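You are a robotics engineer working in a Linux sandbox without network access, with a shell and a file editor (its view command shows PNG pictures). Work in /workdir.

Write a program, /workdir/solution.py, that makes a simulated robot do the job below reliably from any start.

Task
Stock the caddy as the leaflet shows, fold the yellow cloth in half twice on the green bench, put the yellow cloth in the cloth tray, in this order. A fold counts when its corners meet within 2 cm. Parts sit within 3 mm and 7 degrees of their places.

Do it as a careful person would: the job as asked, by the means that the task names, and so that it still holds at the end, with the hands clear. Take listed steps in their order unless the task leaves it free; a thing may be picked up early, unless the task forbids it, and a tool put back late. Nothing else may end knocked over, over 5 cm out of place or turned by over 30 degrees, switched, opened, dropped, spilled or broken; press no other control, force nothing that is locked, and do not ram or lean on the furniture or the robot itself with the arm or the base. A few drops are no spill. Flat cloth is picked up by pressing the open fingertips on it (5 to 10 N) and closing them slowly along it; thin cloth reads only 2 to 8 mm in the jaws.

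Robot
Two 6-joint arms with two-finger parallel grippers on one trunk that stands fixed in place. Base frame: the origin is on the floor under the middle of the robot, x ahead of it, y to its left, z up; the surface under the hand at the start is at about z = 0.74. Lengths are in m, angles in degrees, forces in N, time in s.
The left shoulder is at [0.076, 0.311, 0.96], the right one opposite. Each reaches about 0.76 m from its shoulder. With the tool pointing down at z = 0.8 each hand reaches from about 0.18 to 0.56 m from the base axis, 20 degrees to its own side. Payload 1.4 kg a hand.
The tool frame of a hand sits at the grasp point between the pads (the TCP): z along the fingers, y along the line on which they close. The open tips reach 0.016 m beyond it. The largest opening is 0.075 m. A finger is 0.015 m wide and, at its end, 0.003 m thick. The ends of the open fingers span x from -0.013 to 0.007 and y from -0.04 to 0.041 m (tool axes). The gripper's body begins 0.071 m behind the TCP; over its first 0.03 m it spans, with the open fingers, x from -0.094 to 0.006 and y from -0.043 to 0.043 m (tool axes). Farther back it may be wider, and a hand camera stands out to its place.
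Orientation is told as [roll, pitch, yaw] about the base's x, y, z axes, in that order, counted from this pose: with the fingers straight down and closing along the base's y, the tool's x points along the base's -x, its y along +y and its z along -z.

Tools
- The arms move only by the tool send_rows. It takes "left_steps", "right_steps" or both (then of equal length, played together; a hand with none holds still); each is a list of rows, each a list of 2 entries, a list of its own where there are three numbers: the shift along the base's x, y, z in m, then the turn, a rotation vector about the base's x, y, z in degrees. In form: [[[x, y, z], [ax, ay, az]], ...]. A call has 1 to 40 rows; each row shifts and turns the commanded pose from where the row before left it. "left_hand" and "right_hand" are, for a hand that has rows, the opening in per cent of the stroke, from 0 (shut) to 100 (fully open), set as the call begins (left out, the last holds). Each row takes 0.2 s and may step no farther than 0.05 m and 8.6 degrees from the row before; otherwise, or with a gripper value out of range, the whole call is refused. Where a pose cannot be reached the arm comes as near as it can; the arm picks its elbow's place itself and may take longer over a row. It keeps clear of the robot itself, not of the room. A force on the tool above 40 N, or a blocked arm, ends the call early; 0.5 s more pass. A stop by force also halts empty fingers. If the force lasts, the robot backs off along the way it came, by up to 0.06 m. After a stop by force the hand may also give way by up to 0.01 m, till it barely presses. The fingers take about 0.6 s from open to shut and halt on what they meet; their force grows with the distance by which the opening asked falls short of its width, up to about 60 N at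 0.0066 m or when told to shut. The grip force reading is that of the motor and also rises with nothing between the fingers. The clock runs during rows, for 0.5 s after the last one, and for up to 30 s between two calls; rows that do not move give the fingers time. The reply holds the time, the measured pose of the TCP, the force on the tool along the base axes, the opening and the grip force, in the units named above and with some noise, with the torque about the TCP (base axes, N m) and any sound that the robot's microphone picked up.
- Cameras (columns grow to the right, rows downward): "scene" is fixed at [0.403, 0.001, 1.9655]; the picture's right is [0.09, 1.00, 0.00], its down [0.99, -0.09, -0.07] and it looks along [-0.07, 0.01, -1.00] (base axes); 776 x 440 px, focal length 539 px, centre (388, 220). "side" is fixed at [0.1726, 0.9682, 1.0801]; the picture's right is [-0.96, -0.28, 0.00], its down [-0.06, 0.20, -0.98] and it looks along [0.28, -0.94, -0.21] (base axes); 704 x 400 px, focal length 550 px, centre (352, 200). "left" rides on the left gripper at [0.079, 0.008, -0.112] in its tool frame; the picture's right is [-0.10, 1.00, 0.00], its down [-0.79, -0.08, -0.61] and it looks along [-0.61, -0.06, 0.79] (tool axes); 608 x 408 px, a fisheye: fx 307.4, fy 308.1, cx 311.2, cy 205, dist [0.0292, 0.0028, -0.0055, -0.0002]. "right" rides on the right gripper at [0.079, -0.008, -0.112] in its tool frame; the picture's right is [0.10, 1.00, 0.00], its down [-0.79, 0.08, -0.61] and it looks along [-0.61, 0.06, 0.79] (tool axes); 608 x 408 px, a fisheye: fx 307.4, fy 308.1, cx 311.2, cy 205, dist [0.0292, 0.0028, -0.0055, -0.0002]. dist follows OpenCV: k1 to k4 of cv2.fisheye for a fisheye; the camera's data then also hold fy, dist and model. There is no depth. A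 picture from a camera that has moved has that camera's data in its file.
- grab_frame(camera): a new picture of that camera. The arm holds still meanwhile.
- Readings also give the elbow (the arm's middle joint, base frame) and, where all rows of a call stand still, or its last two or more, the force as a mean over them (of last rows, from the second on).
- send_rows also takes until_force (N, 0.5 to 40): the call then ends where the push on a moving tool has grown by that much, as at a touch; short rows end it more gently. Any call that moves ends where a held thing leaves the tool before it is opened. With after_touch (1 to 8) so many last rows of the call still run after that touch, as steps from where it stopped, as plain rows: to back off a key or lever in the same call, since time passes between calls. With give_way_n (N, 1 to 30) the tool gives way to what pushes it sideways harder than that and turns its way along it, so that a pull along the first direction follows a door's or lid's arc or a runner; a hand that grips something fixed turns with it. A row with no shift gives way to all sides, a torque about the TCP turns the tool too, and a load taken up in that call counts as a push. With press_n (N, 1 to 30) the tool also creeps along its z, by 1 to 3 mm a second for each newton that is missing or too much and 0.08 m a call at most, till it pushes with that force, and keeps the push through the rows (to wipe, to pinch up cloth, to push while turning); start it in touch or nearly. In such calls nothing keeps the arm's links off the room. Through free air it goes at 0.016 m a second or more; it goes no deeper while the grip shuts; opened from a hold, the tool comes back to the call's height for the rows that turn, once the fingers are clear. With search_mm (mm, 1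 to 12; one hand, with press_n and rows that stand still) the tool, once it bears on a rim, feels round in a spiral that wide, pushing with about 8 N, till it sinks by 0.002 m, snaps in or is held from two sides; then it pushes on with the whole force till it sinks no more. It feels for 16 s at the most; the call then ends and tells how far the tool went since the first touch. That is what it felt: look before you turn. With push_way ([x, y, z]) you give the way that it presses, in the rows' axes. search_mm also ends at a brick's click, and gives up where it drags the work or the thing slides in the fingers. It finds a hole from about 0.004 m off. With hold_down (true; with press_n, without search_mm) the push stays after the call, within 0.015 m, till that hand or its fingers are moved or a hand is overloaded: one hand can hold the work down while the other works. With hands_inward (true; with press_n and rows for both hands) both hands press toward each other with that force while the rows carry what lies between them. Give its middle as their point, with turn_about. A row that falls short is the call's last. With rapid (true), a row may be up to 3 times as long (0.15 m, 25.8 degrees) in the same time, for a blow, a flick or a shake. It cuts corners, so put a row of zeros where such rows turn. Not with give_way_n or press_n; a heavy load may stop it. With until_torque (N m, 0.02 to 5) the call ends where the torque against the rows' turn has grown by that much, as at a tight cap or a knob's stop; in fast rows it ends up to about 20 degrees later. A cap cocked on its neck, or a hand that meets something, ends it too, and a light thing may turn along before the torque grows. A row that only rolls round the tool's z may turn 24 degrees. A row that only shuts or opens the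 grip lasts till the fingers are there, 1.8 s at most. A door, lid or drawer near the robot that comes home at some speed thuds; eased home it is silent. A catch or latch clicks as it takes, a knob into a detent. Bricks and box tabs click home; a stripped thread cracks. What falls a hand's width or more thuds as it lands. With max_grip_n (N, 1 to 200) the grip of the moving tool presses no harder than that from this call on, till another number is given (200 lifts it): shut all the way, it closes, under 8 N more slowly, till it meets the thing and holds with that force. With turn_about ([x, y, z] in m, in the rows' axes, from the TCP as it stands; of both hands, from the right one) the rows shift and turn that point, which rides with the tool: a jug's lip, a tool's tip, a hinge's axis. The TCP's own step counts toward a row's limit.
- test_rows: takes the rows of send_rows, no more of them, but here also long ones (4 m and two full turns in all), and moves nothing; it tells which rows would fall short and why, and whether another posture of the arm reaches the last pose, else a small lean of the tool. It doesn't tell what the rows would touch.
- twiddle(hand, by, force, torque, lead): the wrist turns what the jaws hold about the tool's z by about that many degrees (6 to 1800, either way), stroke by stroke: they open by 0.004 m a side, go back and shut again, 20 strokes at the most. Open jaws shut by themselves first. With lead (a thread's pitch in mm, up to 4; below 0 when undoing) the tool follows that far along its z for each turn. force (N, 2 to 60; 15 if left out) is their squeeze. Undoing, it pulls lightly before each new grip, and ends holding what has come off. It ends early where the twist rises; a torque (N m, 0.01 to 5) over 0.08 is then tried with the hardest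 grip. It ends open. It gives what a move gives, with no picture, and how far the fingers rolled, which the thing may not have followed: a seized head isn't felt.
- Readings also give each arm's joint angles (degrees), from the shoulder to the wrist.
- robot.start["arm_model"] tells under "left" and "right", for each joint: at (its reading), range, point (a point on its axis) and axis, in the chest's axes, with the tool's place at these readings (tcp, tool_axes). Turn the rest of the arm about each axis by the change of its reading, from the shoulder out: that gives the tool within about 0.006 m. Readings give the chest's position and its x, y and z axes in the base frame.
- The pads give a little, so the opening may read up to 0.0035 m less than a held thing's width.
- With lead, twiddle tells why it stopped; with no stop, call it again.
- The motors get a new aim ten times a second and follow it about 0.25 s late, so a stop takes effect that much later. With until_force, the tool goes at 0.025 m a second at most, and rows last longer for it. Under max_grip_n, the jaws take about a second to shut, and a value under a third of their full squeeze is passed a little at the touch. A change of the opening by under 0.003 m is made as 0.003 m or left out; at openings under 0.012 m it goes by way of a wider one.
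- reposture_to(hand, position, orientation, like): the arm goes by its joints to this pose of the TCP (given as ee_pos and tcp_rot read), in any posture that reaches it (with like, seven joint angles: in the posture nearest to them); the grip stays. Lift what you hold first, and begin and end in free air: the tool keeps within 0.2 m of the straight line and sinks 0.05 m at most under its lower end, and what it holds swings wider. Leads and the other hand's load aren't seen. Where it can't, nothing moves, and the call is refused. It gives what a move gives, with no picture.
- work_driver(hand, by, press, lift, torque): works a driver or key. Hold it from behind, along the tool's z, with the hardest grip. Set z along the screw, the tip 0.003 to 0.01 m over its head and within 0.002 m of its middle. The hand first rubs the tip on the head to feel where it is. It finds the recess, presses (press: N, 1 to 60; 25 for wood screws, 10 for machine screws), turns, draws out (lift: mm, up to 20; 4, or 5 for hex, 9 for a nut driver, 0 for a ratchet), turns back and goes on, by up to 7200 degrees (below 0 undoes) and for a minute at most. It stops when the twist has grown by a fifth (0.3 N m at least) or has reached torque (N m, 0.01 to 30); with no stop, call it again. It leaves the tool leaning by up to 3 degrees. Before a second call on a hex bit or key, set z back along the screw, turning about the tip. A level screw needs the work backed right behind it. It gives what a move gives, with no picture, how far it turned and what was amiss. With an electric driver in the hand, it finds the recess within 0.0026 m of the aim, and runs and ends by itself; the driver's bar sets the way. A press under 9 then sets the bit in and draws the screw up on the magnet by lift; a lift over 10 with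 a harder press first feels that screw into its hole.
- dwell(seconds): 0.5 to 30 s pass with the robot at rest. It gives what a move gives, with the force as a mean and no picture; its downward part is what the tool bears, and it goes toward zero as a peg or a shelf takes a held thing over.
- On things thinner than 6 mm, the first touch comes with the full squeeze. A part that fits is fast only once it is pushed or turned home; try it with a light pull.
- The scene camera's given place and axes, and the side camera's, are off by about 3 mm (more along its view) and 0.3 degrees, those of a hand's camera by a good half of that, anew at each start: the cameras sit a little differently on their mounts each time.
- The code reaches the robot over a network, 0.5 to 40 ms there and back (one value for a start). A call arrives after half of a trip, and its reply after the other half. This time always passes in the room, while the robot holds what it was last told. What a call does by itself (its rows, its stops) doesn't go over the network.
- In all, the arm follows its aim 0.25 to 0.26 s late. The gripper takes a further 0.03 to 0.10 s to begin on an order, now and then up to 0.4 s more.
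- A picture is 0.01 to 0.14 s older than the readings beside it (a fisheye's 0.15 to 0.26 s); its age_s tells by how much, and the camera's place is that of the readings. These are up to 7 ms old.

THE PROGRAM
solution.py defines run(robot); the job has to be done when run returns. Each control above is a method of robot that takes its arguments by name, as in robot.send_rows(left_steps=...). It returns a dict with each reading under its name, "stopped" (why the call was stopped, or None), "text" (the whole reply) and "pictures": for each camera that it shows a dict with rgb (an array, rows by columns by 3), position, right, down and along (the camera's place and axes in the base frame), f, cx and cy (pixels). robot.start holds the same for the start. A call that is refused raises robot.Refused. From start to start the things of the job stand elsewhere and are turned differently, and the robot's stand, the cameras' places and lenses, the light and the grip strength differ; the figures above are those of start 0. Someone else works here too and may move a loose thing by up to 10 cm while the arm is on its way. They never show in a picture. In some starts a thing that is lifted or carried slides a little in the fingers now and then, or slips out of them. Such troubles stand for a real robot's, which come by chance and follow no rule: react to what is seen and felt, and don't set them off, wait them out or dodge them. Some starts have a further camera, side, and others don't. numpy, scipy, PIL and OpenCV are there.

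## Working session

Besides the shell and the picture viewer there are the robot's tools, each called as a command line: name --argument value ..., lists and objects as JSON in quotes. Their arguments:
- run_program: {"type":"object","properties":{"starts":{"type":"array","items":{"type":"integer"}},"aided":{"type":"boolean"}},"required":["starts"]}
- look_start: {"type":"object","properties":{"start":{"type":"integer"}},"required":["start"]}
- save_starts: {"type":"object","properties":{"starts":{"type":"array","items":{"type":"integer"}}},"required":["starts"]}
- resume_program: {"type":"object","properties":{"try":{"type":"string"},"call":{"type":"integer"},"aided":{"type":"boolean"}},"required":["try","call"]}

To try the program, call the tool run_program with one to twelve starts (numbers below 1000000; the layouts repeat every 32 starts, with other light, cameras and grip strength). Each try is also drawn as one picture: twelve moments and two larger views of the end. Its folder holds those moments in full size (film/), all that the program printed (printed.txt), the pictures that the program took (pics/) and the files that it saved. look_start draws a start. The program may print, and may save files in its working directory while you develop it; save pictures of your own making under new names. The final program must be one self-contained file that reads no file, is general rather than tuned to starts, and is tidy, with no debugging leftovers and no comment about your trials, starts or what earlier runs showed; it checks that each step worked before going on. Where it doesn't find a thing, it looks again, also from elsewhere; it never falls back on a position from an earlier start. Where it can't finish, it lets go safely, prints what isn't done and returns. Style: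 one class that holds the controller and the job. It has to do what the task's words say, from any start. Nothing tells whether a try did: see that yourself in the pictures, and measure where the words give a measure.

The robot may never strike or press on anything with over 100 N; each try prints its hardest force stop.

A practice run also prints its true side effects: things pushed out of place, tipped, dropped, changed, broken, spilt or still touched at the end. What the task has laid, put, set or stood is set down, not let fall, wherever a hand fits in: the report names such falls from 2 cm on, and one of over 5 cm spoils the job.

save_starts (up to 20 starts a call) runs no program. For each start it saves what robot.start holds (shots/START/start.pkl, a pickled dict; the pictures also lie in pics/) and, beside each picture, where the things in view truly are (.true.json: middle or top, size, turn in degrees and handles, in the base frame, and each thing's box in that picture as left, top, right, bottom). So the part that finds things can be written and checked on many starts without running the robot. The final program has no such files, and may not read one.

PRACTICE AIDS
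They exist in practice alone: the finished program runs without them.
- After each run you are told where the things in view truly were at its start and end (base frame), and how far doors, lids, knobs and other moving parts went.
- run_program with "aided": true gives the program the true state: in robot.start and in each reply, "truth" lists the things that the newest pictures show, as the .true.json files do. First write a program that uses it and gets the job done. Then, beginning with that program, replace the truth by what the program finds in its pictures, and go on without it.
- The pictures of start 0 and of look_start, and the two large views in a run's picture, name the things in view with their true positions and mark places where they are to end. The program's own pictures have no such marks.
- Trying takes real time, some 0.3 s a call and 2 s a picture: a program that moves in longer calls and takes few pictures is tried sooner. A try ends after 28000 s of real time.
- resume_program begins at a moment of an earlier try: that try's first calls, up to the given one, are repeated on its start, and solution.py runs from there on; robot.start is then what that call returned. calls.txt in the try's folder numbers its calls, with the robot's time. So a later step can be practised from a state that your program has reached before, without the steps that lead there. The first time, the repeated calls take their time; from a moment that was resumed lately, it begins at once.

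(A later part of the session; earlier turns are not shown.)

```bash
cd /workdir; cat src/e_cloth.py
```

```text
    # ---- seeing the cloth
    # Its corners are numbered anticlockwise, and edge k runs from corner k to the next. Edge 0 is the newest fold;
    # of the flat cloth, the edge on the right. The cloth's frame lies in its middle, with its x along edge 0.

    def corners(self, errors=None):
        return self.cloth + (self.errors if errors is None else errors)[self.slot["cloth"]].reshape(4, 3)

    def place_cloth(self, corners, doubt):
        """Starts afresh on corners that are about here."""
        slot, self.cloth = self.slot["cloth"], corners
        self.errors[slot] = self.doubt[slot] = self.doubt[:, slot] = 0
        self.doubt[slot, slot] = np.diag([doubt ** 2, doubt ** 2, 0] * 4)

    @staticmethod
    def edge_frame(corners, edge, corner):
        """A frame at one of an edge's corners, with its x pointing off the cloth."""
        return pose(corners[corner], rot_z(bearing(corners[(edge + 1) % 4] - corners[edge]) - np.pi / 2))

    def cloth_frame(self, corners):
        """The cloth's frame, whose y is the line of the next fold, and half of its spans."""
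        right, left = corners[:2].mean(0), corners[2:].mean(0)
        across = unit((left - right) * (1, 1, 0) if self.folds != 1 else np.cross(UP, corners[2] - corners[3]))
        half = np.array([norm(corners[2] - corners[3]), (left - right) @ across]) / 2
        return pose(np.r_[(left - half[1] * across)[:2], TABLE], rot_z(bearing(across) - np.pi / 2)), half

    def cloth_outline(self):
        """The points of the cloth's outline that are in clear view in the newest picture, and their normals."""
        mask_out(self.view, [apply(frame, lattice(*np.c_[-kind.half, kind.half], (0, kind.height))) for kind, frame in self.bodies("tray")])
        patch = cloth_patch(self.view)
        return np.zeros((2, 0, 3)) if patch is None else (patch.rim[patch.free], patch.normals[patch.free])

    def sight_cloth(self):
        """Learns from the cloth's outline near its corners in the newest picture. Gives the (corner, edge) pairs seen."""
        def offsets(errors, rays):
            eye = self.eye(camera, errors)
            rays = rays @ eye[:3, :3].T
            points = eye[:3, 3] + rays * (level - eye[2, 3]) / rays[..., 2:]
            return apply(inv(self.edge_frame(self.corners(errors), edge, corner)), points)

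        camera, seen, (points, normals) = self.view.camera, set(), self.cloth_outline()
        rays = apply(inv(self.view.pose), points)
        for span, corner, way in itertools.product(((0.045, 0.09), (0.006, 0.045)), range(4), (1, -1)):
            edge = (corner - (way < 0)) % 4
            frame, thickness = self.edge_frame(self.corners(), edge, corner), self.cloth[corner, 2] - self.ground
            beyond, _, above = apply(inv(frame), self.view.pose[:3, 3])
            level = self.ground + (thickness if beyond < 0 else 0.5 * MM)
            out, along, _ = offsets(self.errors, rays).T
            piece = np.flatnonzero((normals @ frame[:3, 0] > 0.85) & (way * along > span[0]) & (way * along < span[1]) & (abs(out) < 0.07))
            if len(piece) < 6:
                continue
            piece = piece[abs(out[piece] - np.sort(out[piece])[len(piece) // 2]) < 4 * MM]
            ray = rays[piece].mean(0)
            slope = self.sensitivity(lambda errors: pose(offsets(errors, ray)), camera, "cloth")[0]
            noise = 0.3 * thickness * (1 + abs(beyond) / above) + 0.04 * abs(along[piece].mean()) + 0.5 * norm(ray) / self.view.focal[0]
            spread, miss = slope @ self.doubt @ slope + noise ** 2, offsets(self.errors, ray)[0]
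            if len(piece) >= 6 and miss ** 2 < 16 * spread:
                gain = self.doubt @ slope / spread
                self.errors -= gain * miss
                self.doubt -= np.outer(gain, gain) * spread
                seen.add((corner, edge))
        self.say("SIGHT", camera, len(seen), *(self.corners()[:, :2] * 1000))
        return seen

    def off_centre(self, hand):
        """With both fingertips pressing: how the tool must move to stand level and midway between the cloth's ends."""
        self.take_picture(hand)
        tool = self.frame(hand)
        tip, across = apply(tool, TIP), unit(tool[:3, 1] * (1, 1, 0))
        levelling = turn(np.cross(tool[:3, 1], across))
        self.view.pose = pose(np.r_[tip[:2], max(tip[2], TABLE + 2 * MM * (1 + self.folds)) if tip[2] > TABLE + 0.02 else TABLE + 2 * MM * (1 + self.folds)], levelling) @ pose(-tip) @ self.view.pose
        points, normals = self.cloth_outline()
        aside, inward = (points - tip) @ across, (points - tip) @ np.cross(across, UP)
        ends = []
        for side in (-1, 1):
            end = np.flatnonzero((side * normals @ across > 0.85) & (abs(side * aside - 0.12) < 0.06) & (abs(inward - 0.04) < 0.045))
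            ends += [np.median(aside[end[np.argsort(inward[end])[:16]]])] if len(end) > 5 else []
        self.say("CENTRE", hand, np.array(ends) * 1000, "off %.1f roll %.2f" % (np.sum(ends) * 500, tool[2, 1] / DEG))
        return (np.mean(ends) if len(ends) == 2 else 0) * across, levelling.T

    def survey_cloth(self):
        for _ in range(3):
            self.look_from_above()
            patch = cloth_patch(self.view)
            if patch is not None:
                options = [np.roll(corners_of(patch), k, 0) for k in range(4)]
                corners = min(options, key=lambda option: abs(wrap(bearing(option[1] - option[0]) - self.cloth_yaw)))
                self.place_cloth(corners + np.outer(self.ground - TABLE + MM * np.array(CORNER_HEIGHTS[self.folds]), UP), 0.02)
                self.sight_cloth()
                return self.corners()
        raise RuntimeError("the cloth is nowhere to be seen")

    # ---- planning the cloth's moves

    def bench_cost(self):
        """A function that tells how badly the cloth would lie on a rectangle, given by its frame and half its spans."""
        floor, things = room_map(self.overview, "bench", "yellow"), cKDTree(self.obstacles()[:, :2])

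        def cost(frame, half):
            points = apply(frame, lattice(*np.linspace(-half, half, 11).T, [0]))
            room = min(floor(points).min() + 0.015, things.query(points[:, :2])[0].min())
            return (max(0.02 - room, 0) / 0.008) ** 2

        return cost

    @staticmethod
    def between(start, end, share):
        return pose(start[:3, 3] + share * (end - start)[:3, 3], blend(start, end, share)[:3, :3])

    @staticmethod
    def fingertips(place, heading, tilt, roll=0.0):
        """The tool's pose with the tips of its leaning fingers at a place."""
        return pose(place, leaning(heading, tilt) @ rot_z(-roll)) @ pose(-TIP)

    @staticmethod
    def course_strain(hand, tools, obstacles, opening=0.04):
        """The mean strain of poses near the bench. To press there, an arm must be neither stretched nor close to the body."""
        strain = 0
        for tool in tools:
            spare = body_margin(hand, tool) - 0.012, inverse(hand, tool)[2] - JOINT_LOW[2]
            if min(spare) <= 0 or strain == np.inf:
                return np.inf
            strain += strain_of(hand, shifted(tool, 8 * MM * UP), opening, obstacles) + (0.01 / spare[0]) ** 2 + (14 * DEG / spare[1]) ** 2
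        return strain / len(tools)

    def fold_grasp(self, hand, tilt, half_width):
        """A tool's pose in the fold's frame: at one end of the fold, leaning in along it, and closing across it."""
        return self.fingertips((0, SIDE[hand] * (half_width - P["inset"][self.folds][hand == "right"]), 0), -SIDE[hand] * np.pi / 2, tilt)

    @staticmethod
    def laying(end, sweep, roll):
        """A fold's poses from hanging to lying at end, with the cloth trailing along its x.

        The hanging edge is first swept along the bench, which draws all layers taut.
        """
        heights = np.r_[P["hang"], 0.147, 0.135, np.linspace(0.122, P["low"], 7)]
        trails = np.interp(heights, (P["low"], 0.122, 0.147), (0, 0.11, 0.11 + sweep))
        return [end @ pose((trail, 0, height), rot_y(-roll * (1 - 2 * height))) for trail, height in zip(trails, heights)]

    def plan_fold(self, fold, half, cost, obstacles):
        """The easiest way to pinch the cloth along the fold and lay it down near by."""
        ends, best = [], Bag(strain=np.inf)
        for back, aside in itertools.product(np.arange(0, 0.19, 0.02), np.arange(-0.04, 0.05, 0.02)):
            end = fold @ pose((-back, aside, 0))
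            lying = end @ pose((SHEET / 4, 0, 0))
            ends.append((cost(lying, np.array([SHEET / 4 + 0.01, half[1]])) + (norm(lying[:2, 3] - WORK_PLACE) / 0.08) ** 2, end))
        pinching = {hand: {tilt * DEG: k / 4 + self.course_strain(hand, [fold @ self.fold_grasp(hand, tilt * DEG, half[1])], obstacles)
                           for k, tilt in enumerate(P["tilts"][self.folds][hand == "right"])} for hand in HANDS}
        least = sum(min(strains.values()) for strains in pinching.values())
        for strain, end in sorted(ends, key=lambda option: option[0])[:16]:
            if strain + least >= best.strain:
                break
            tilts, laying = {}, self.laying(end, P["sweep"][self.folds], P["roll"][self.folds] * DEG)
            for hand in HANDS:
                strains = {tilt: first + self.course_strain(hand, [frame @ self.fold_grasp(hand, tilt, half[1]) for frame in laying[::9]], obstacles, 0.02)
                           for tilt, first in pinching[hand].items() if first < np.inf}
                tilts[hand] = min(strains, key=strains.get)
                strain += strains[tilts[hand]]
            if strain < best.strain:
                best = Bag(strain=strain, tilts=tilts, end=end, laying=laying)
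        best.strain += cost(fold, half)
        return best

    def plan_slide(self, start, half, cost, obstacles):
        """The best way to slide the cloth, under two pressing hands, to where it is easy to fold."""
        ends, best = [], Bag(strain=np.inf)
        for x, y, yaw in itertools.product(np.arange(-0.06, 0.07, 0.02), np.arange(-0.1, 0.11, 0.02), (-20, -10, 0, 10, 20)):
            end = pose((*(WORK_PLACE + (x, y)), TABLE), rot_z(yaw * DEG))
            effort = norm(difference(start, end) / (0.2, 0.2, 1, 1, 1, 1.5)) ** 2 + 0.2 * cost(self.between(start, end, 0.6), half)
            ends.append((effort + cost(end, half) + (np.hypot(x, y) / 0.08) ** 2 + (yaw / 20) ** 2, effort, end))
        spots = np.array(PRESS_SPOTS[1] if self.folds else ((P["spot"], 0.11, 0), (P["spot"], -0.11, 0)))
        spots = spots * (-1 if self.folds and start[1, 0] > 0.3 else 1, 1, 1)
        for _, strain, end in sorted(ends, key=lambda option: option[0])[:20]:
            strain += self.plan_fold(end, half, cost, obstacles).strain
            if strain >= best.strain:
                continue
            shares, options = np.linspace(0, 1, 9), {hand: [] for hand in HANDS}
            for hand, spot in zip(HANDS, spots):
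                places = [apply(self.between(start, end, share), spot * (1 + P["spread"][self.folds] * share)) for share in shares]
                headings = np.array([bearing(place - SHOULDER[hand]) for place in places])
                rolls = difference(start, end)[5] * shares - headings
                for tilt, offset in itertools.product((10, 20, 30, 38), (0, -35, 35)):
                    tools = [self.fingertips(place, heading, tilt * DEG, roll - rolls[[0, -1]].mean() + offset * DEG)
                             for place, heading, roll in zip(places, headings, rolls)]
                    options[hand].append((self.course_strain(hand, tools[::4], obstacles, 0), tools))
                options[hand] = sorted(options[hand], key=lambda option: option[0])[:4]
            for (first, left), (second, right) in itertools.product(*options.values()):
                total = strain + 0.3 * (first + second)
                if total < best.strain:
                    total += (0.03 / max(min(map(hands_apart, left[::2], right[::2])) - 0.015, 1e-4)) ** 2
                if total < best.strain:
                    best = Bag(strain=total, tools={"left": left, "right": right}, opening=0, end=end)
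        return best

    # ---- handling the cloth

    def rise(self, hands, height=0.06):
        self.move({hand: shifted(self.frame(hand), height * UP) for hand in hands}, pace=0.02)

    def carry(self, tools, **options):
        """Moves the hands together through lists of poses."""
        self.follow({hand: [inverse(hand, tool) for tool in tools[hand]] for hand in tools}, **options)

    def close_in(self, goals):
        """Brings the hands down near to their goals, a function of the cloth's place, which they refine by looking."""
        def above(height):
            return {hand: shifted(tool, height * UP) for hand, tool in goals().items()}

        self.travel(above(0.1))
        for height in (0.05, 0.015):
            for hand in goals():
                self.look(hand)
                self.sight_cloth()
            self.move(above(height), pace=0.02)
        for hand in goals():
            self.look(hand)
            self.sight_cloth()

    def press(self, goals, push):
        """Lowers the fingertips onto the cloth, and only then bears down on it."""
        self.carry({hand: [shifted(tool, 4 * MM * UP), tool, tool] for hand, tool in goals.items()}, pace=0.008, push=push, settle=2)

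    def slide_cloth(self, slide):
        push = dict.fromkeys(slide.tools, -P["slide"][self.folds] * UP)
        self.grip(dict.fromkeys(slide.tools, slide.opening))
        self.travel({hand: shifted(tools[0], 0.04 * UP) for hand, tools in slide.tools.items()})
        self.press({hand: tools[0] for hand, tools in slide.tools.items()}, push)
        self.carry({hand: tools[1:] for hand, tools in slide.tools.items()}, pace=0.012, push=push, pushing=True)
        self.rise(slide.tools)

    def pinch(self, goals, width):
        stage, hands = self.folds, list(goals())
        self.grip(dict.fromkeys(hands, P["w"][stage]))
        self.close_in(goals)
        tools, push = goals(), dict.fromkeys(hands, -P["f"][stage] * UP)
        self.press(tools, push)
        frame, half = self.cloth_frame(self.corners())
        tools = {hand: shifted(tools[hand], SIDE[hand] * max(width - half[1], 0) * frame[:3, 1]) for hand in hands}
        push = {hand: push[hand] + SIDE[hand] * P["pull"][stage] * frame[:3, 1] for hand in hands}
        self.move(tools, push=push, pace=0.006)
        for hand in hands:
            self.off_centre(hand)
        self.cl("touch")
        heights = lambda: ["%.1f" % (apply(self.frame(hand), TIP)[2] * 1000 - 740) for hand in hands]
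        low = heights()
        self.grip(dict.fromkeys(hands, P["tent"][stage]), force=P["g"][stage], rows=12, fumbling=True)
        soft = {hand: self.arms[hand].gap for hand in hands}
        self.cl("tent", *(HANDS if stage else ()))
        if P["lift"][stage]:
            self.move({hand: shifted(self.frame(hand), (TABLE + P["lift"][stage] - apply(self.frame(hand), TIP)[2]) * UP) for hand in hands}, settle=2, fumbling=True)
            self.say("RELIEF", low, heights(), *["%.1f %s" % (self.arms[hand].gap * 1000, self.arms[hand].force) for hand in hands])
            self.grip(dict.fromkeys(hands, 0), force=P["g"][stage], rows=5, fumbling=True)
        self.grip(dict.fromkeys(hands, 0), force=P["firm"][stage], fumbling=True)
        self.say("PINCH", *["%s soft %.1f firm %.1f %s" % (hand, soft[hand] * 1000, self.arms[hand].gap * 1000, self.arms[hand].force) for hand in soft])
        for hand in hands:
            self.off_centre(hand)
        self.cl("pinched")

    def make_room(self):
        """Slides the cloth to where both hands can fold it, and gives the plan for that."""
        for attempt in range(4):
            (frame, half), cost, obstacles = self.cloth_frame(self.survey_cloth()), self.bench_cost(), self.obstacles()
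            self.cl("survey")
            plan = self.plan_fold(frame, half, cost, obstacles)
            self.say("HERE %.1f" % plan.strain, frame[:2, 3] * 1000, round(bearing(frame[:, 0]) / DEG), half * 2000)
            if plan.strain < (6 if self.folds else 14) + 2 * attempt or attempt == 3:
                break
            slide = self.plan_slide(frame, half, cost, obstacles)
            if slide.strain >= plan.strain - 2:
                break
            self.say("SLIDE %.1f" % slide.strain, slide.end[:2, 3] * 1000, round(bearing(slide.end[:, 0]) / DEG))
            self.slide_cloth(slide)
            self.cloth_yaw = bearing(slide.end[:, 0])
        if plan.strain == np.inf:
            raise RuntimeError("there is no room to fold the cloth")
        self.say("PLAN %.1f" % plan.strain, plan.end[:2, 3] * 1000, [round(t / DEG) for t in plan.tilts.values()])
        return plan

    def fold(self):
        """Pinches the cloth at both ends of its midline, lifts it till both halves hang, and lays it down sideways."""
        def goals():
            frame, half = self.cloth_frame(self.corners())
            return {hand: frame @ self.fold_grasp(hand, tilt, half[1]) for hand, tilt in plan.tilts.items()}

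        def take(frames, stretch, **options):
            self.carry({hand: [frame @ self.fold_grasp(hand, tilt, width + stretch) for frame in frames] for hand, tilt in plan.tilts.items()}, **options)

        plan, stretch = self.make_room(), P["stretch"][self.folds]
        self.pinch(goals, 0 if self.folds else SHEET / 2)
        fold, half = self.cloth_frame(self.corners())
        width, path = half[1] if self.folds else SHEET / 2, plan.laying
        top = shifted(fold, P["hang"] * UP)
        take([shifted(fold, 0.015 * UP)], stretch, pace=0.008)
        for height in (0.03, 0.055) if self.folds else ():
            take([shifted(fold, height * UP)], stretch, pace=0.015, settle=2)
            for hand in HANDS:
                self.off_centre(hand)
            self.cl("raised", "scene")
        take([blend(fold, top, share) for share in np.linspace(0.4, 1, 5)], stretch, pace=0.025)
        take([blend(top, path[0], share) for share in np.linspace(0.125, 1, 8)], stretch, pace=0.025, settle=3)
        self.cl("lifted", *HANDS)
        take(path, stretch, pace=0.015)
        take(path[-1:], 0, pace=0.01)
        self.cl("laid", *HANDS)
        self.grip(dict.fromkeys(HANDS, P["rel"]), rows=3)
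        self.move({hand: self.frame(hand) @ pose(-0.04 * UP) for hand in HANDS}, pace=0.015)
        self.rise(HANDS, 0.05)
        self.folds, self.cloth_yaw = self.folds + 1, bearing(plan.end[:, 0]) - np.pi / 2

    # ---- towing the cloth into the tray

    def tow_hold(self):
        """A frame at the corner where both folds meet, with its x along the cloth's diagonal."""
        corners = self.corners() * (1, 1, 0) + TABLE * UP
        return pose(corners[1], rot_z(bearing(unit(corners[0] - corners[1]) + unit(corners[2] - corners[1]))))

    @staticmethod
    def run_up(askew):
        """How far from the tray's middle the cloth's must be, this far off its diagonal, to leave room for a finger."""
        return P["arm"] + 0.032 + TRAY.half[0] / np.cos(np.pi / 4 - abs(askew))

    @staticmethod
    def scooping(opening, depth):
        """The place of the fingertips in a fold's frame, with one of them this far in on top of the cloth."""
        return pose((depth, 0, P["over"]), rot_y(-P["scoop"] * DEG)) @ pose((-opening / 2, 0, 0))

    def plan_towing(self, middle, obstacles):
        """The easiest way to take the fold at the back of the frame middle, and to tow the cloth straight into the tray."""
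        tray, best = self.frame("tray"), Bag(strain=np.inf)
        hold, way = middle @ pose((-P["arm"], 0, 0)), (tray - middle)[:3, 3] * (1, 1, 0)
        skew, askew = wrap(bearing(-way) - bearing(middle[:, 0])), wrap(bearing(way) - bearing(tray[:, 0]) + np.pi / 4, np.pi / 2)
        if norm(way) < self.run_up(askew) - 0.012 or abs(skew) > 12 * DEG:
            return best
        start, end = apply(hold, (P["deep"], 0, 0)), middle[:3, 3] + way + (P["arm"] - P["deep"] + P["past"]) * unit(way)
        length = norm(end - start)
        gone = np.r_[0.005, 0.015, np.linspace(0.03, length - 0.03, 8), length - 0.012, length]
        heights = np.interp(gone, (0, 0.03, length - 0.03, length - 0.012, length), (0.01, P["high"], P["high"], 0.03, 0.014))
        for heading, tilt in itertools.product((np.pi / 2, -np.pi / 2), (0, 12, 24, 36)):
            grasp = pose(-9 * MM * np.cos(tilt * DEG) * heading_vector(heading)) @ self.fingertips((0, 0, 0), heading, tilt * DEG)
            first = self.course_strain("right", [hold @ self.scooping(0.04, P["deep"]) @ grasp], obstacles)
            for k, roll in enumerate(P["roll3"]):
                strain = first + (tilt / 35) ** 2 + k
                if strain < best.strain:
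                    tools = [pose(start + far * unit(end - start) + height * UP, hold[:3, :3] @ rot_z(skew * min(far / 0.06, 1))
                                  @ rot_y(-np.interp(far, (0, 0.03), (P["scoop"], roll)) * DEG)) @ grasp for far, height in zip(gone, heights)]
                    strain += self.course_strain("right", tools[::-3], obstacles, 0.02)
                if strain < best.strain:
                    best = Bag(strain=strain, grasp=grasp, tools=tools, yaw=bearing(-way),
                               info=(round(skew / DEG), round(askew / DEG), round(norm(way) * 1000), round(heading), tilt, roll))
        best.strain += (skew / (4 * DEG)) ** 2 + (askew / (16 * DEG)) ** 2
        return best

    def plan_launch(self, start, cost, obstacles):
        """The best way to slide the folded cloth, under the open right hand, to where it can be towed from."""
        tray, half, best = self.frame("tray"), np.full(2, SHEET / 4), Bag(strain=np.inf)
        for quarter, askew in itertools.product(range(4), (0, -10, 10, -20, 20, -28, 28)):
            end = pose(np.r_[tray[:2, 3], TABLE], rot_z(bearing(tray[:, 0]) + (90 * quarter + askew + 45) * DEG))
            end = end @ pose((self.run_up(askew * DEG), 0, 0))
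            frames = [self.between(start, end, share) for share in np.linspace(0, 1, 9)]
            strain = norm(difference(start, end) / (0.2, 0.2, 1, 1, 1, 1.5)) ** 2 + (askew / 16) ** 2
            costs = [cost(frame @ pose(rotation=rot_z(np.pi / 4)), half) for frame in frames[2::2]]
            strain += max(costs[:-1]) / 2 + costs[-1]
            if strain < best.strain:
                strain += self.plan_towing(end, obstacles).strain - (askew / 16) ** 2
            for heading, tilt in itertools.product(range(0, 360, 30), (5, 16, 27, 38)):
                if strain < best.strain:
                    tools = [frame @ self.fingertips(6 * MM * UP, heading * DEG, tilt * DEG) for frame in frames]
                    total = strain + 0.3 * self.course_strain("right", tools[::-2], obstacles, P["span"]) + (tilt / 40) ** 2
                    if total < best.strain:
                        best = Bag(strain=total, tools={"right": tools}, opening=P["span"], end=end, info=(quarter, askew, heading, tilt))
        return best

    def line_up(self):
        """Slides the folded cloth to where it can be towed into the tray, and gives the plan for that."""
        for attempt in range(4):
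            self.survey_cloth()
            self.cl("LAUNCH" if attempt else "FOLD2")
            middle, obstacles = self.tow_hold() @ pose((P["arm"], 0, 0)), self.obstacles()
            plan = self.plan_towing(middle, obstacles)
            self.say("HERE %.1f" % plan.strain, middle[:2, 3] * 1000, round(bearing(middle[:, 0]) / DEG))
            if plan.strain < 6 + 2 * attempt or attempt == 3:
                break
            slide = self.plan_launch(middle, self.bench_cost(), obstacles)
            if slide.strain >= plan.strain - 1:
                break
            self.say("SLIDE %.1f" % slide.strain, slide.end[:2, 3] * 1000, round(bearing(slide.end[:, 0]) / DEG), slide.info)
            self.slide_cloth(slide)
            self.cloth_yaw += bearing(slide.end[:, 0]) - bearing(middle[:, 0])
        if plan.strain == np.inf:
            raise RuntimeError("there is no way to the tray")
        self.say("PLAN3 %.1f" % plan.strain, plan.info)
        return plan

    def scoop(self, grasp):
        """Grips the first fold: one finger stays on top of the cloth while the other slides in against the fold."""
        for depth in P["deep"] + np.array([0, 0.007, 0.014]):
            openings = np.linspace(depth + 0.016, 0.012, 5)
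            self.grip({"right": openings[0]})
            self.close_in(lambda: {"right": self.tow_hold() @ self.scooping(openings[0], depth) @ grasp})
            tools = [self.tow_hold() @ self.scooping(opening, depth) @ grasp for opening in openings]
            self.press({"right": tools[0]}, {"right": -P["rub"] * UP})
            self.cl("touch", "right")
            push = {"right": P["rub"] * (0.5 * self.tow_hold()[:3, 0] - UP)}
            for tool, opening in zip(tools[1:], openings[1:]):
                self.carry({"right": [tool]}, push=push, pushing=True, fumbling=True, max_grip_n=P["g"][2], right_hand=100 * opening / STROKE)
            self.grip({"right": 0}, force=P["g"][2], rows=4, fumbling=True)
            self.grip({"right": 0}, fumbling=True)
            self.say("PINCH %.1f" % (self.arms["right"].gap * 1000))
            self.cl("pinched", "right")
            if self.arms["right"].gap > 1.2 * MM:
                return
            self.grip({"right": 0.03})
            self.rise(["right"], 0.04)
        raise RuntimeError("the fingers do not get hold of the folded cloth")

    def stow_cloth(self):
        """Tows the folded cloth straight over the tray's rim, which keeps its layers together."""
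        plan = self.line_up()
        self.scoop(plan.grasp)
        self.carry({"right": plan.tools}, pace=P["tow"])
        self.grip({"right": 0.03}, rows=3)
        self.move({"right": self.frame("right") @ pose(-0.04 * UP)}, pace=0.015)
        self.rise(["right"], 0.05)
        self.ground, self.cloth_yaw = TABLE + 4 * MM, plan.yaw
```

```bash
cd /workdir; cat src/d_caddy.py
```

```text
    # ---- finding the things

    def look_from_above(self):
        """Parks the arms and brings all that the scene camera shows up to date."""
        self.park(*HANDS)
        seen = self.look("scene")
        for name in KINDS:
            if name in self.things and name not in seen and self.things[name].parent is None:
                self.find(name, within=0.14) or self.find(name)
            elif name not in self.things:
                self.find(name)
            if name == "tray" and self.leaflet is None:
                self.leaflet = find_leaflet(self.view, self.bodies())
                mask_out(self.view, [] if self.leaflet is None else [self.leaflet])
        self.overview = self.view

    def search_for(self, name):
        """Finds a thing that is not where it was: from above, then with a hand from several sides."""
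        hand = "right" if name == "tray" else "left"
        last = self.frame(name)[:3, 3] if name in self.things else None
        if name in ITEMS:
            self.things.pop(name, None)
        if not self.children(hand):
            self.look_from_above()
            if name in self.view.seen or name in ITEMS and self.find(name, lying=True):
                return
        places = [] if last is None else [(last, 0.0), (last, 0.35), (last, -0.35)]
        places += [(SHOULDER[hand] + reach * heading_vector(angle * DEG), 0.0)
                   for reach in (0.3, 0.5) for angle in (30, 0, -20 if hand == "right" else -30)]
        for place, side in places:
            if name in self.peer(hand, place, side) or self.find(name) or name in ITEMS and self.find(name, lying=True):
                return
        raise RuntimeError(f"the {name} is nowhere to be seen")

    def confirm(self, hand, name):
        """Looks with a hand. True if the thing is where it was thought, False if it had to be found anew."""
        lying = not self.upright(name)
        if name in self.look(hand):
            quality = self.view.seen[name].quality
            return name not in ITEMS or quality > 0.7 or not self.find(name, 0.015, lying, better_than=quality + 0.1)
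        if not self.find(name, 0.14, lying):
            self.search_for(name)
        return False

    def upright(self, name):
        return self.frame(name)[2, 2] > 0.9

    # ---- choosing how to hold an item

    def socket(self, name):
        return self.frame("caddy") @ pose(np.r_[ITEMS[name].socket, FLOOR] * MM)

    @staticmethod
    def width(name, grasp):
        """An item's width between the fingers, which grasp it at this pose in its own frame."""
        kind = ITEMS[name]
        return 2 * (kind.half.max() if kind.round else abs(grasp[:2, 1]) @ kind.half)

    def best_placing(self, name, seat, grasp, obstacles):
        """The least strain with which a grasp sets an item on a seat, and the item's turn about its axis for that."""
        spins = [pose(rotation=rot_z(angle * DEG)) for angle in range(0, 360, 10 if ITEMS[name].round else 180)]
        strains = [strain_of("left", seat @ spin @ grasp, self.width(name, grasp) + 8 * MM, obstacles) for spin in spins]
        return min(strains), spins[np.argmin(strains)]

    @staticmethod
    def grasps(name, upright):
        """Groups of grasps in an item's frame, which hold it alike but for its symmetry, each with its strain."""
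        kind = ITEMS[name]
        for hold, (tilt, back) in itertools.product(kind.holds, UPRIGHT_GRASPS if upright else LYING_GRASPS):
            for headings in [np.arange(0, 360, 10)] if kind.round else [(0, 180), (90, 270)]:
                group = [pose((hold * UP - back * np.sign(tilt) * heading_vector(heading * DEG)) * MM,
                              leaning(heading * DEG, tilt * DEG)) for heading in headings]
                if hand_distance(apply(inv(group[0]), kind.points), STROKE).min() > 2 * MM:
                    yield group, (((tilt - 12) / 35) ** 2 if upright else (back / 8) ** 2) + abs(hold - kind.holds[0]) / 8

    def plan(self, name, start, seat):
        """The least strain with which an item goes from start to seat in one grasp, and that grasp."""
        obstacles = self.obstacles(name)
        best = Bag(strain=np.inf, grasp=None, seat=seat)
        for group, strain in self.grasps(name, min(start[2, 2], seat[2, 2]) > 0.9):
            if strain < best.strain:
                strain += self.best_placing(name, seat, group[0], obstacles)[0]
            if strain < best.strain:
                opening = self.width(name, group[0]) + 16 * MM
                strains = [strain + strain_of("left", start @ grasp, opening, obstacles) for grasp in group]
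                if min(strains) < best.strain:
                    best.strain, best.grasp = min(strains), group[np.argmin(strains)]
        return best

    def free_spots(self, name):
        """A few places on the bench, apart from each other, where the left hand has room to set an item down."""
        places = lattice(np.arange(0.2, 0.7, 0.02), np.arange(-0.2, 0.7, 0.02))
        room = np.minimum(room_map(self.overview, "bench")(places) + 0.025, 0.1)
        room = np.minimum(room, cKDTree(self.obstacles(name)[:, :2]).query(places)[0])
        reach = norm(places - SHOULDER["left"][:2], axis=1)
        merit = np.where((room > 0.055) & (places[:, 0] > 0.25) & (reach < 0.5), room - 0.3 * abs(reach - 0.36), -1)
        spots = []
        while len(spots) < 3 and merit.max() > -1:
            spots.append(np.r_[places[merit.argmax()], 0])
            merit[norm(places - spots[-1][:2], axis=1) < 0.1] = -1
        return spots

    def stopovers(self, name, lying=False):
        """Poses on the bench, each with the strain that it takes to get the item from there into its socket."""
        options = []
        for spot in self.free_spots(name):
            standing = [shifted(frame, spot) for frame in resting(ITEMS[name], False)[::4]]
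            standing = [(seat, self.plan(name, seat, self.socket(name)).strain) for seat in standing]
            if lying:
                seat, strain = min(standing, key=lambda option: option[1])
                laid = [shifted(frame, spot) for frame in resting(ITEMS[name], True)[::3]]
                standing = [(frame, strain + self.plan(name, frame, seat).strain) for frame in laid]
            options += [option for option in standing if option[1] < np.inf]
        return options

    def route(self, name):
        """The next move of an item: into its socket if that is easy, else to a stopover on the bench."""
        start = self.frame(name)
        direct = self.plan(name, start, self.socket(name))
        moves = [(direct.strain, Bag(grasp=direct.grasp, seat=None))] if self.upright(name) else []
        for lying in (False,) if self.upright(name) else (False, True):
            if min((strain for strain, _ in moves), default=np.inf) > (8 if self.upright(name) else 30):
                for seat, onward in self.stopovers(name, lying):
                    move = self.plan(name, start, seat)
                    moves.append((move.strain + onward + 4, move))
        strain, move = min(moves, key=lambda option: option[0], default=(np.inf, None))
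        if strain == np.inf:
            raise RuntimeError(f"there is no way to take hold of the {name}")
        return move

    # ---- stocking the caddy

    def held(self, name):
        """The left tool's pose in the frame of an item."""
        return inv(self.frame(name)) @ self.frame("left")

    def pick(self, name, grasp):
        """Takes an item off the bench. False if it has moved meanwhile, so that the grasp must be chosen anew."""
        def goal(height):
            return shifted(self.frame(name) @ grasp, height * UP)

        width, planned = self.width(name, grasp), goal(0)
        self.grip({"left": width + 16 * MM})
        self.travel({"left": goal(0.075)})
        for height in (0.04, 0.0):
            if not self.confirm("left", name) or norm(goal(0)[:3, 3] - planned[:3, 3]) > 0.012:
                return False
            self.move({"left": goal(height)}, pace=0.015)
        for _ in range(3):
            if name not in self.look("left"):
                raise RuntimeError(f"the {name} is not between the fingers")
            if norm(goal(0)[:3, 3] - self.frame("left")[:3, 3]) < 3.5 * MM:
                break
            self.move({"left": goal(0)})
        self.grip({"left": 0}, force=ITEMS[name].squeeze, rows=5)
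        if not 0.7 * width - 2 * MM < self.arms["left"].gap < width + 5 * MM:
            raise RuntimeError(f"the fingers did not close on the {name}")
        self.attach(name, "left")
        closing = self.held(name)[:3, 1]
        self.things[name].local[1, 3] -= apply(inv(self.held(name)), self.held(name)[2, 3] * UP)[1]
        self.loosen(name, np.diag(np.square([0.5 * MM] * 3 + [1.5 * DEG] * 2 + [2 * DEG * (not ITEMS[name].round)]))
                    + np.outer(*[np.r_[closing * 2 * MM, 0, 0, 0]] * 2))
        self.look("left")
        self.move({"left": shifted(self.frame("left"), 0.03 * UP)}, pace=0.015)
        self.check_hold(name)
        return True

    def check_hold(self, name):
        """Looks with the left hand, makes sure that it still holds the item, and gives the names of the things seen."""
        for _ in range(2):
            seen = self.look("left")
            if name in seen and self.arms["left"].gap > ITEMS[name].half.min():
                return seen
        raise RuntimeError(f"the {name} has slipped")

    def let_go(self, name, parent, seat):
        """Opens the fingers from an item that rests on a seat, and draws them up."""
        self.grip({"left": self.width(name, self.held(name)) + 8 * MM}, rows=3)
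        self.enter(name, parent, seat, resting_doubt(seat, (0.7 if parent else 3) * MM, 1 * DEG))
        self.move({"left": shifted(self.frame("left"), 0.06 * UP)}, pace=0.015)
        if name not in self.look("left") and name not in self.look("left"):
            raise RuntimeError(f"the {name} did not stay where it was put")

    def set_down(self, name, seat=None):
        """Sets the held item on the bench, by default where it is easiest to carry on from."""
        options = [(seat, 0)] if seat is not None else self.stopovers(name) or self.stopovers(name, lying=True)
        placings = [(*self.best_placing(name, seat, self.held(name), self.obstacles()), seat, onward)
                    for seat, onward in options]
        strain, spin, seat, _ = min(placings, key=lambda placing: placing[0] + placing[3], default=[np.inf] * 4)
        if strain == np.inf:
            raise RuntimeError(f"there is no room to set the {name} down")
        self.travel({"left": shifted(seat @ spin, 0.03 * UP) @ self.held(name)})
        for height in (0.008, -0.002):
            self.check_hold(name)
            self.move({"left": shifted(seat @ spin, height * UP) @ self.held(name)}, pace=0.008)
        self.check_hold(name)
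        self.let_go(name, None, shifted(seat @ spin, (self.frame(name) - seat)[:3, 3] * (1, 1, 0)))

    def insert(self, name):
        """Puts the held item into its socket, or on the bench if the socket cannot be reached with this hold."""
        def lower(height, pace):
            self.move({"left": shifted(self.socket(name) @ spin, height * UP) @ self.held(name)}, pace=pace)
            if "caddy" not in self.check_hold(name) and "caddy" not in self.check_hold(name):
                raise RuntimeError("the caddy has been moved")
            return apply(inv(self.socket(name)), self.frame(name)[:3, 3])

        depth = (RIM - FLOOR) * MM
        strain, spin = self.best_placing(name, self.socket(name), self.held(name), self.obstacles())
        if strain == np.inf:
            return self.set_down(name)
        self.travel({"left": shifted(self.socket(name) @ spin, (depth + 0.03) * UP) @ self.held(name)})
        if not self.confirm("left", "caddy"):
            return
        for _ in range(8):
            if norm(lower(depth + 0.005, 0.012)[:2]) < 4 * MM and lower(depth - 0.009, 0.006)[2] < depth - 0.005:
                break
            lower(depth + 0.015, 0.012)
        else:
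            raise RuntimeError(f"the {name} does not enter its socket")
        if not any(lower(-push, 0.008)[2] < 2.5 * MM for push in (0.002, 0.005, 0.008)):
            raise RuntimeError(f"the {name} does not reach the bottom of its socket")
        self.let_go(name, "caddy", self.socket(name) @ spin)

    def stocked(self, name):
        return name in self.things and self.things[name].parent == "caddy"

    def regain(self, name):
        """After a setback: lifts the hand clear, and finds out whether it still holds the item or where that is."""
        holding = self.children("left") and self.arms["left"].gap > ITEMS[name].half.min()
        if not holding:
            self.grip({"left": min(self.arms["left"].gap + 12 * MM, STROKE)})
        self.move({"left": shifted(self.frame("left"), 0.035 * UP)}, pace=0.015)
        if holding:
            return
        self.enter(name, "caddy", self.socket(name), resting_doubt(self.socket(name), 0.7 * MM, 1 * DEG))
        self.peer("left", self.socket(name)[:3, 3])
        if not convincing(self.view.seen.get(name), 0.5):
            self.search_for(name)

    def stock(self, name):
        """Brings an item into its socket from wherever it is."""
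        upset = False
        for _ in range(8):
            try:
                if upset:
                    upset = False
                    self.regain(name)
                if name not in self.things:
                    self.search_for(name)
                if self.stocked(name):
                    return True
                if self.children("left"):
                    self.insert(name)
                    continue
                move = self.route(name)
                if self.pick(name, move.grasp) and move.seat is not None:
                    self.set_down(name, move.seat)
            except RuntimeError as trouble:
                print(f"{name}: {trouble}")
                upset = True
        return self.stocked(name) and not upset

    def stock_caddy(self):
        """Stocks the caddy in the leaflet's steps. Within a step the far sockets come first, which leaves most room."""
        self.look_from_above()
        for name in KINDS:
            if name not in self.things:
                self.search_for(name)
        for side in (0.3, -0.3):
            self.peer("left", self.frame("caddy")[:3, 3], side)
        for step in LEAFLET_STEPS:
            for name in sorted(step, key=lambda name: -norm(self.socket(name)[:2, 3] - SHOULDER["left"][:2])):
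                if not self.stock(name):
                    raise RuntimeError(f"the {name} is not in the caddy")
```

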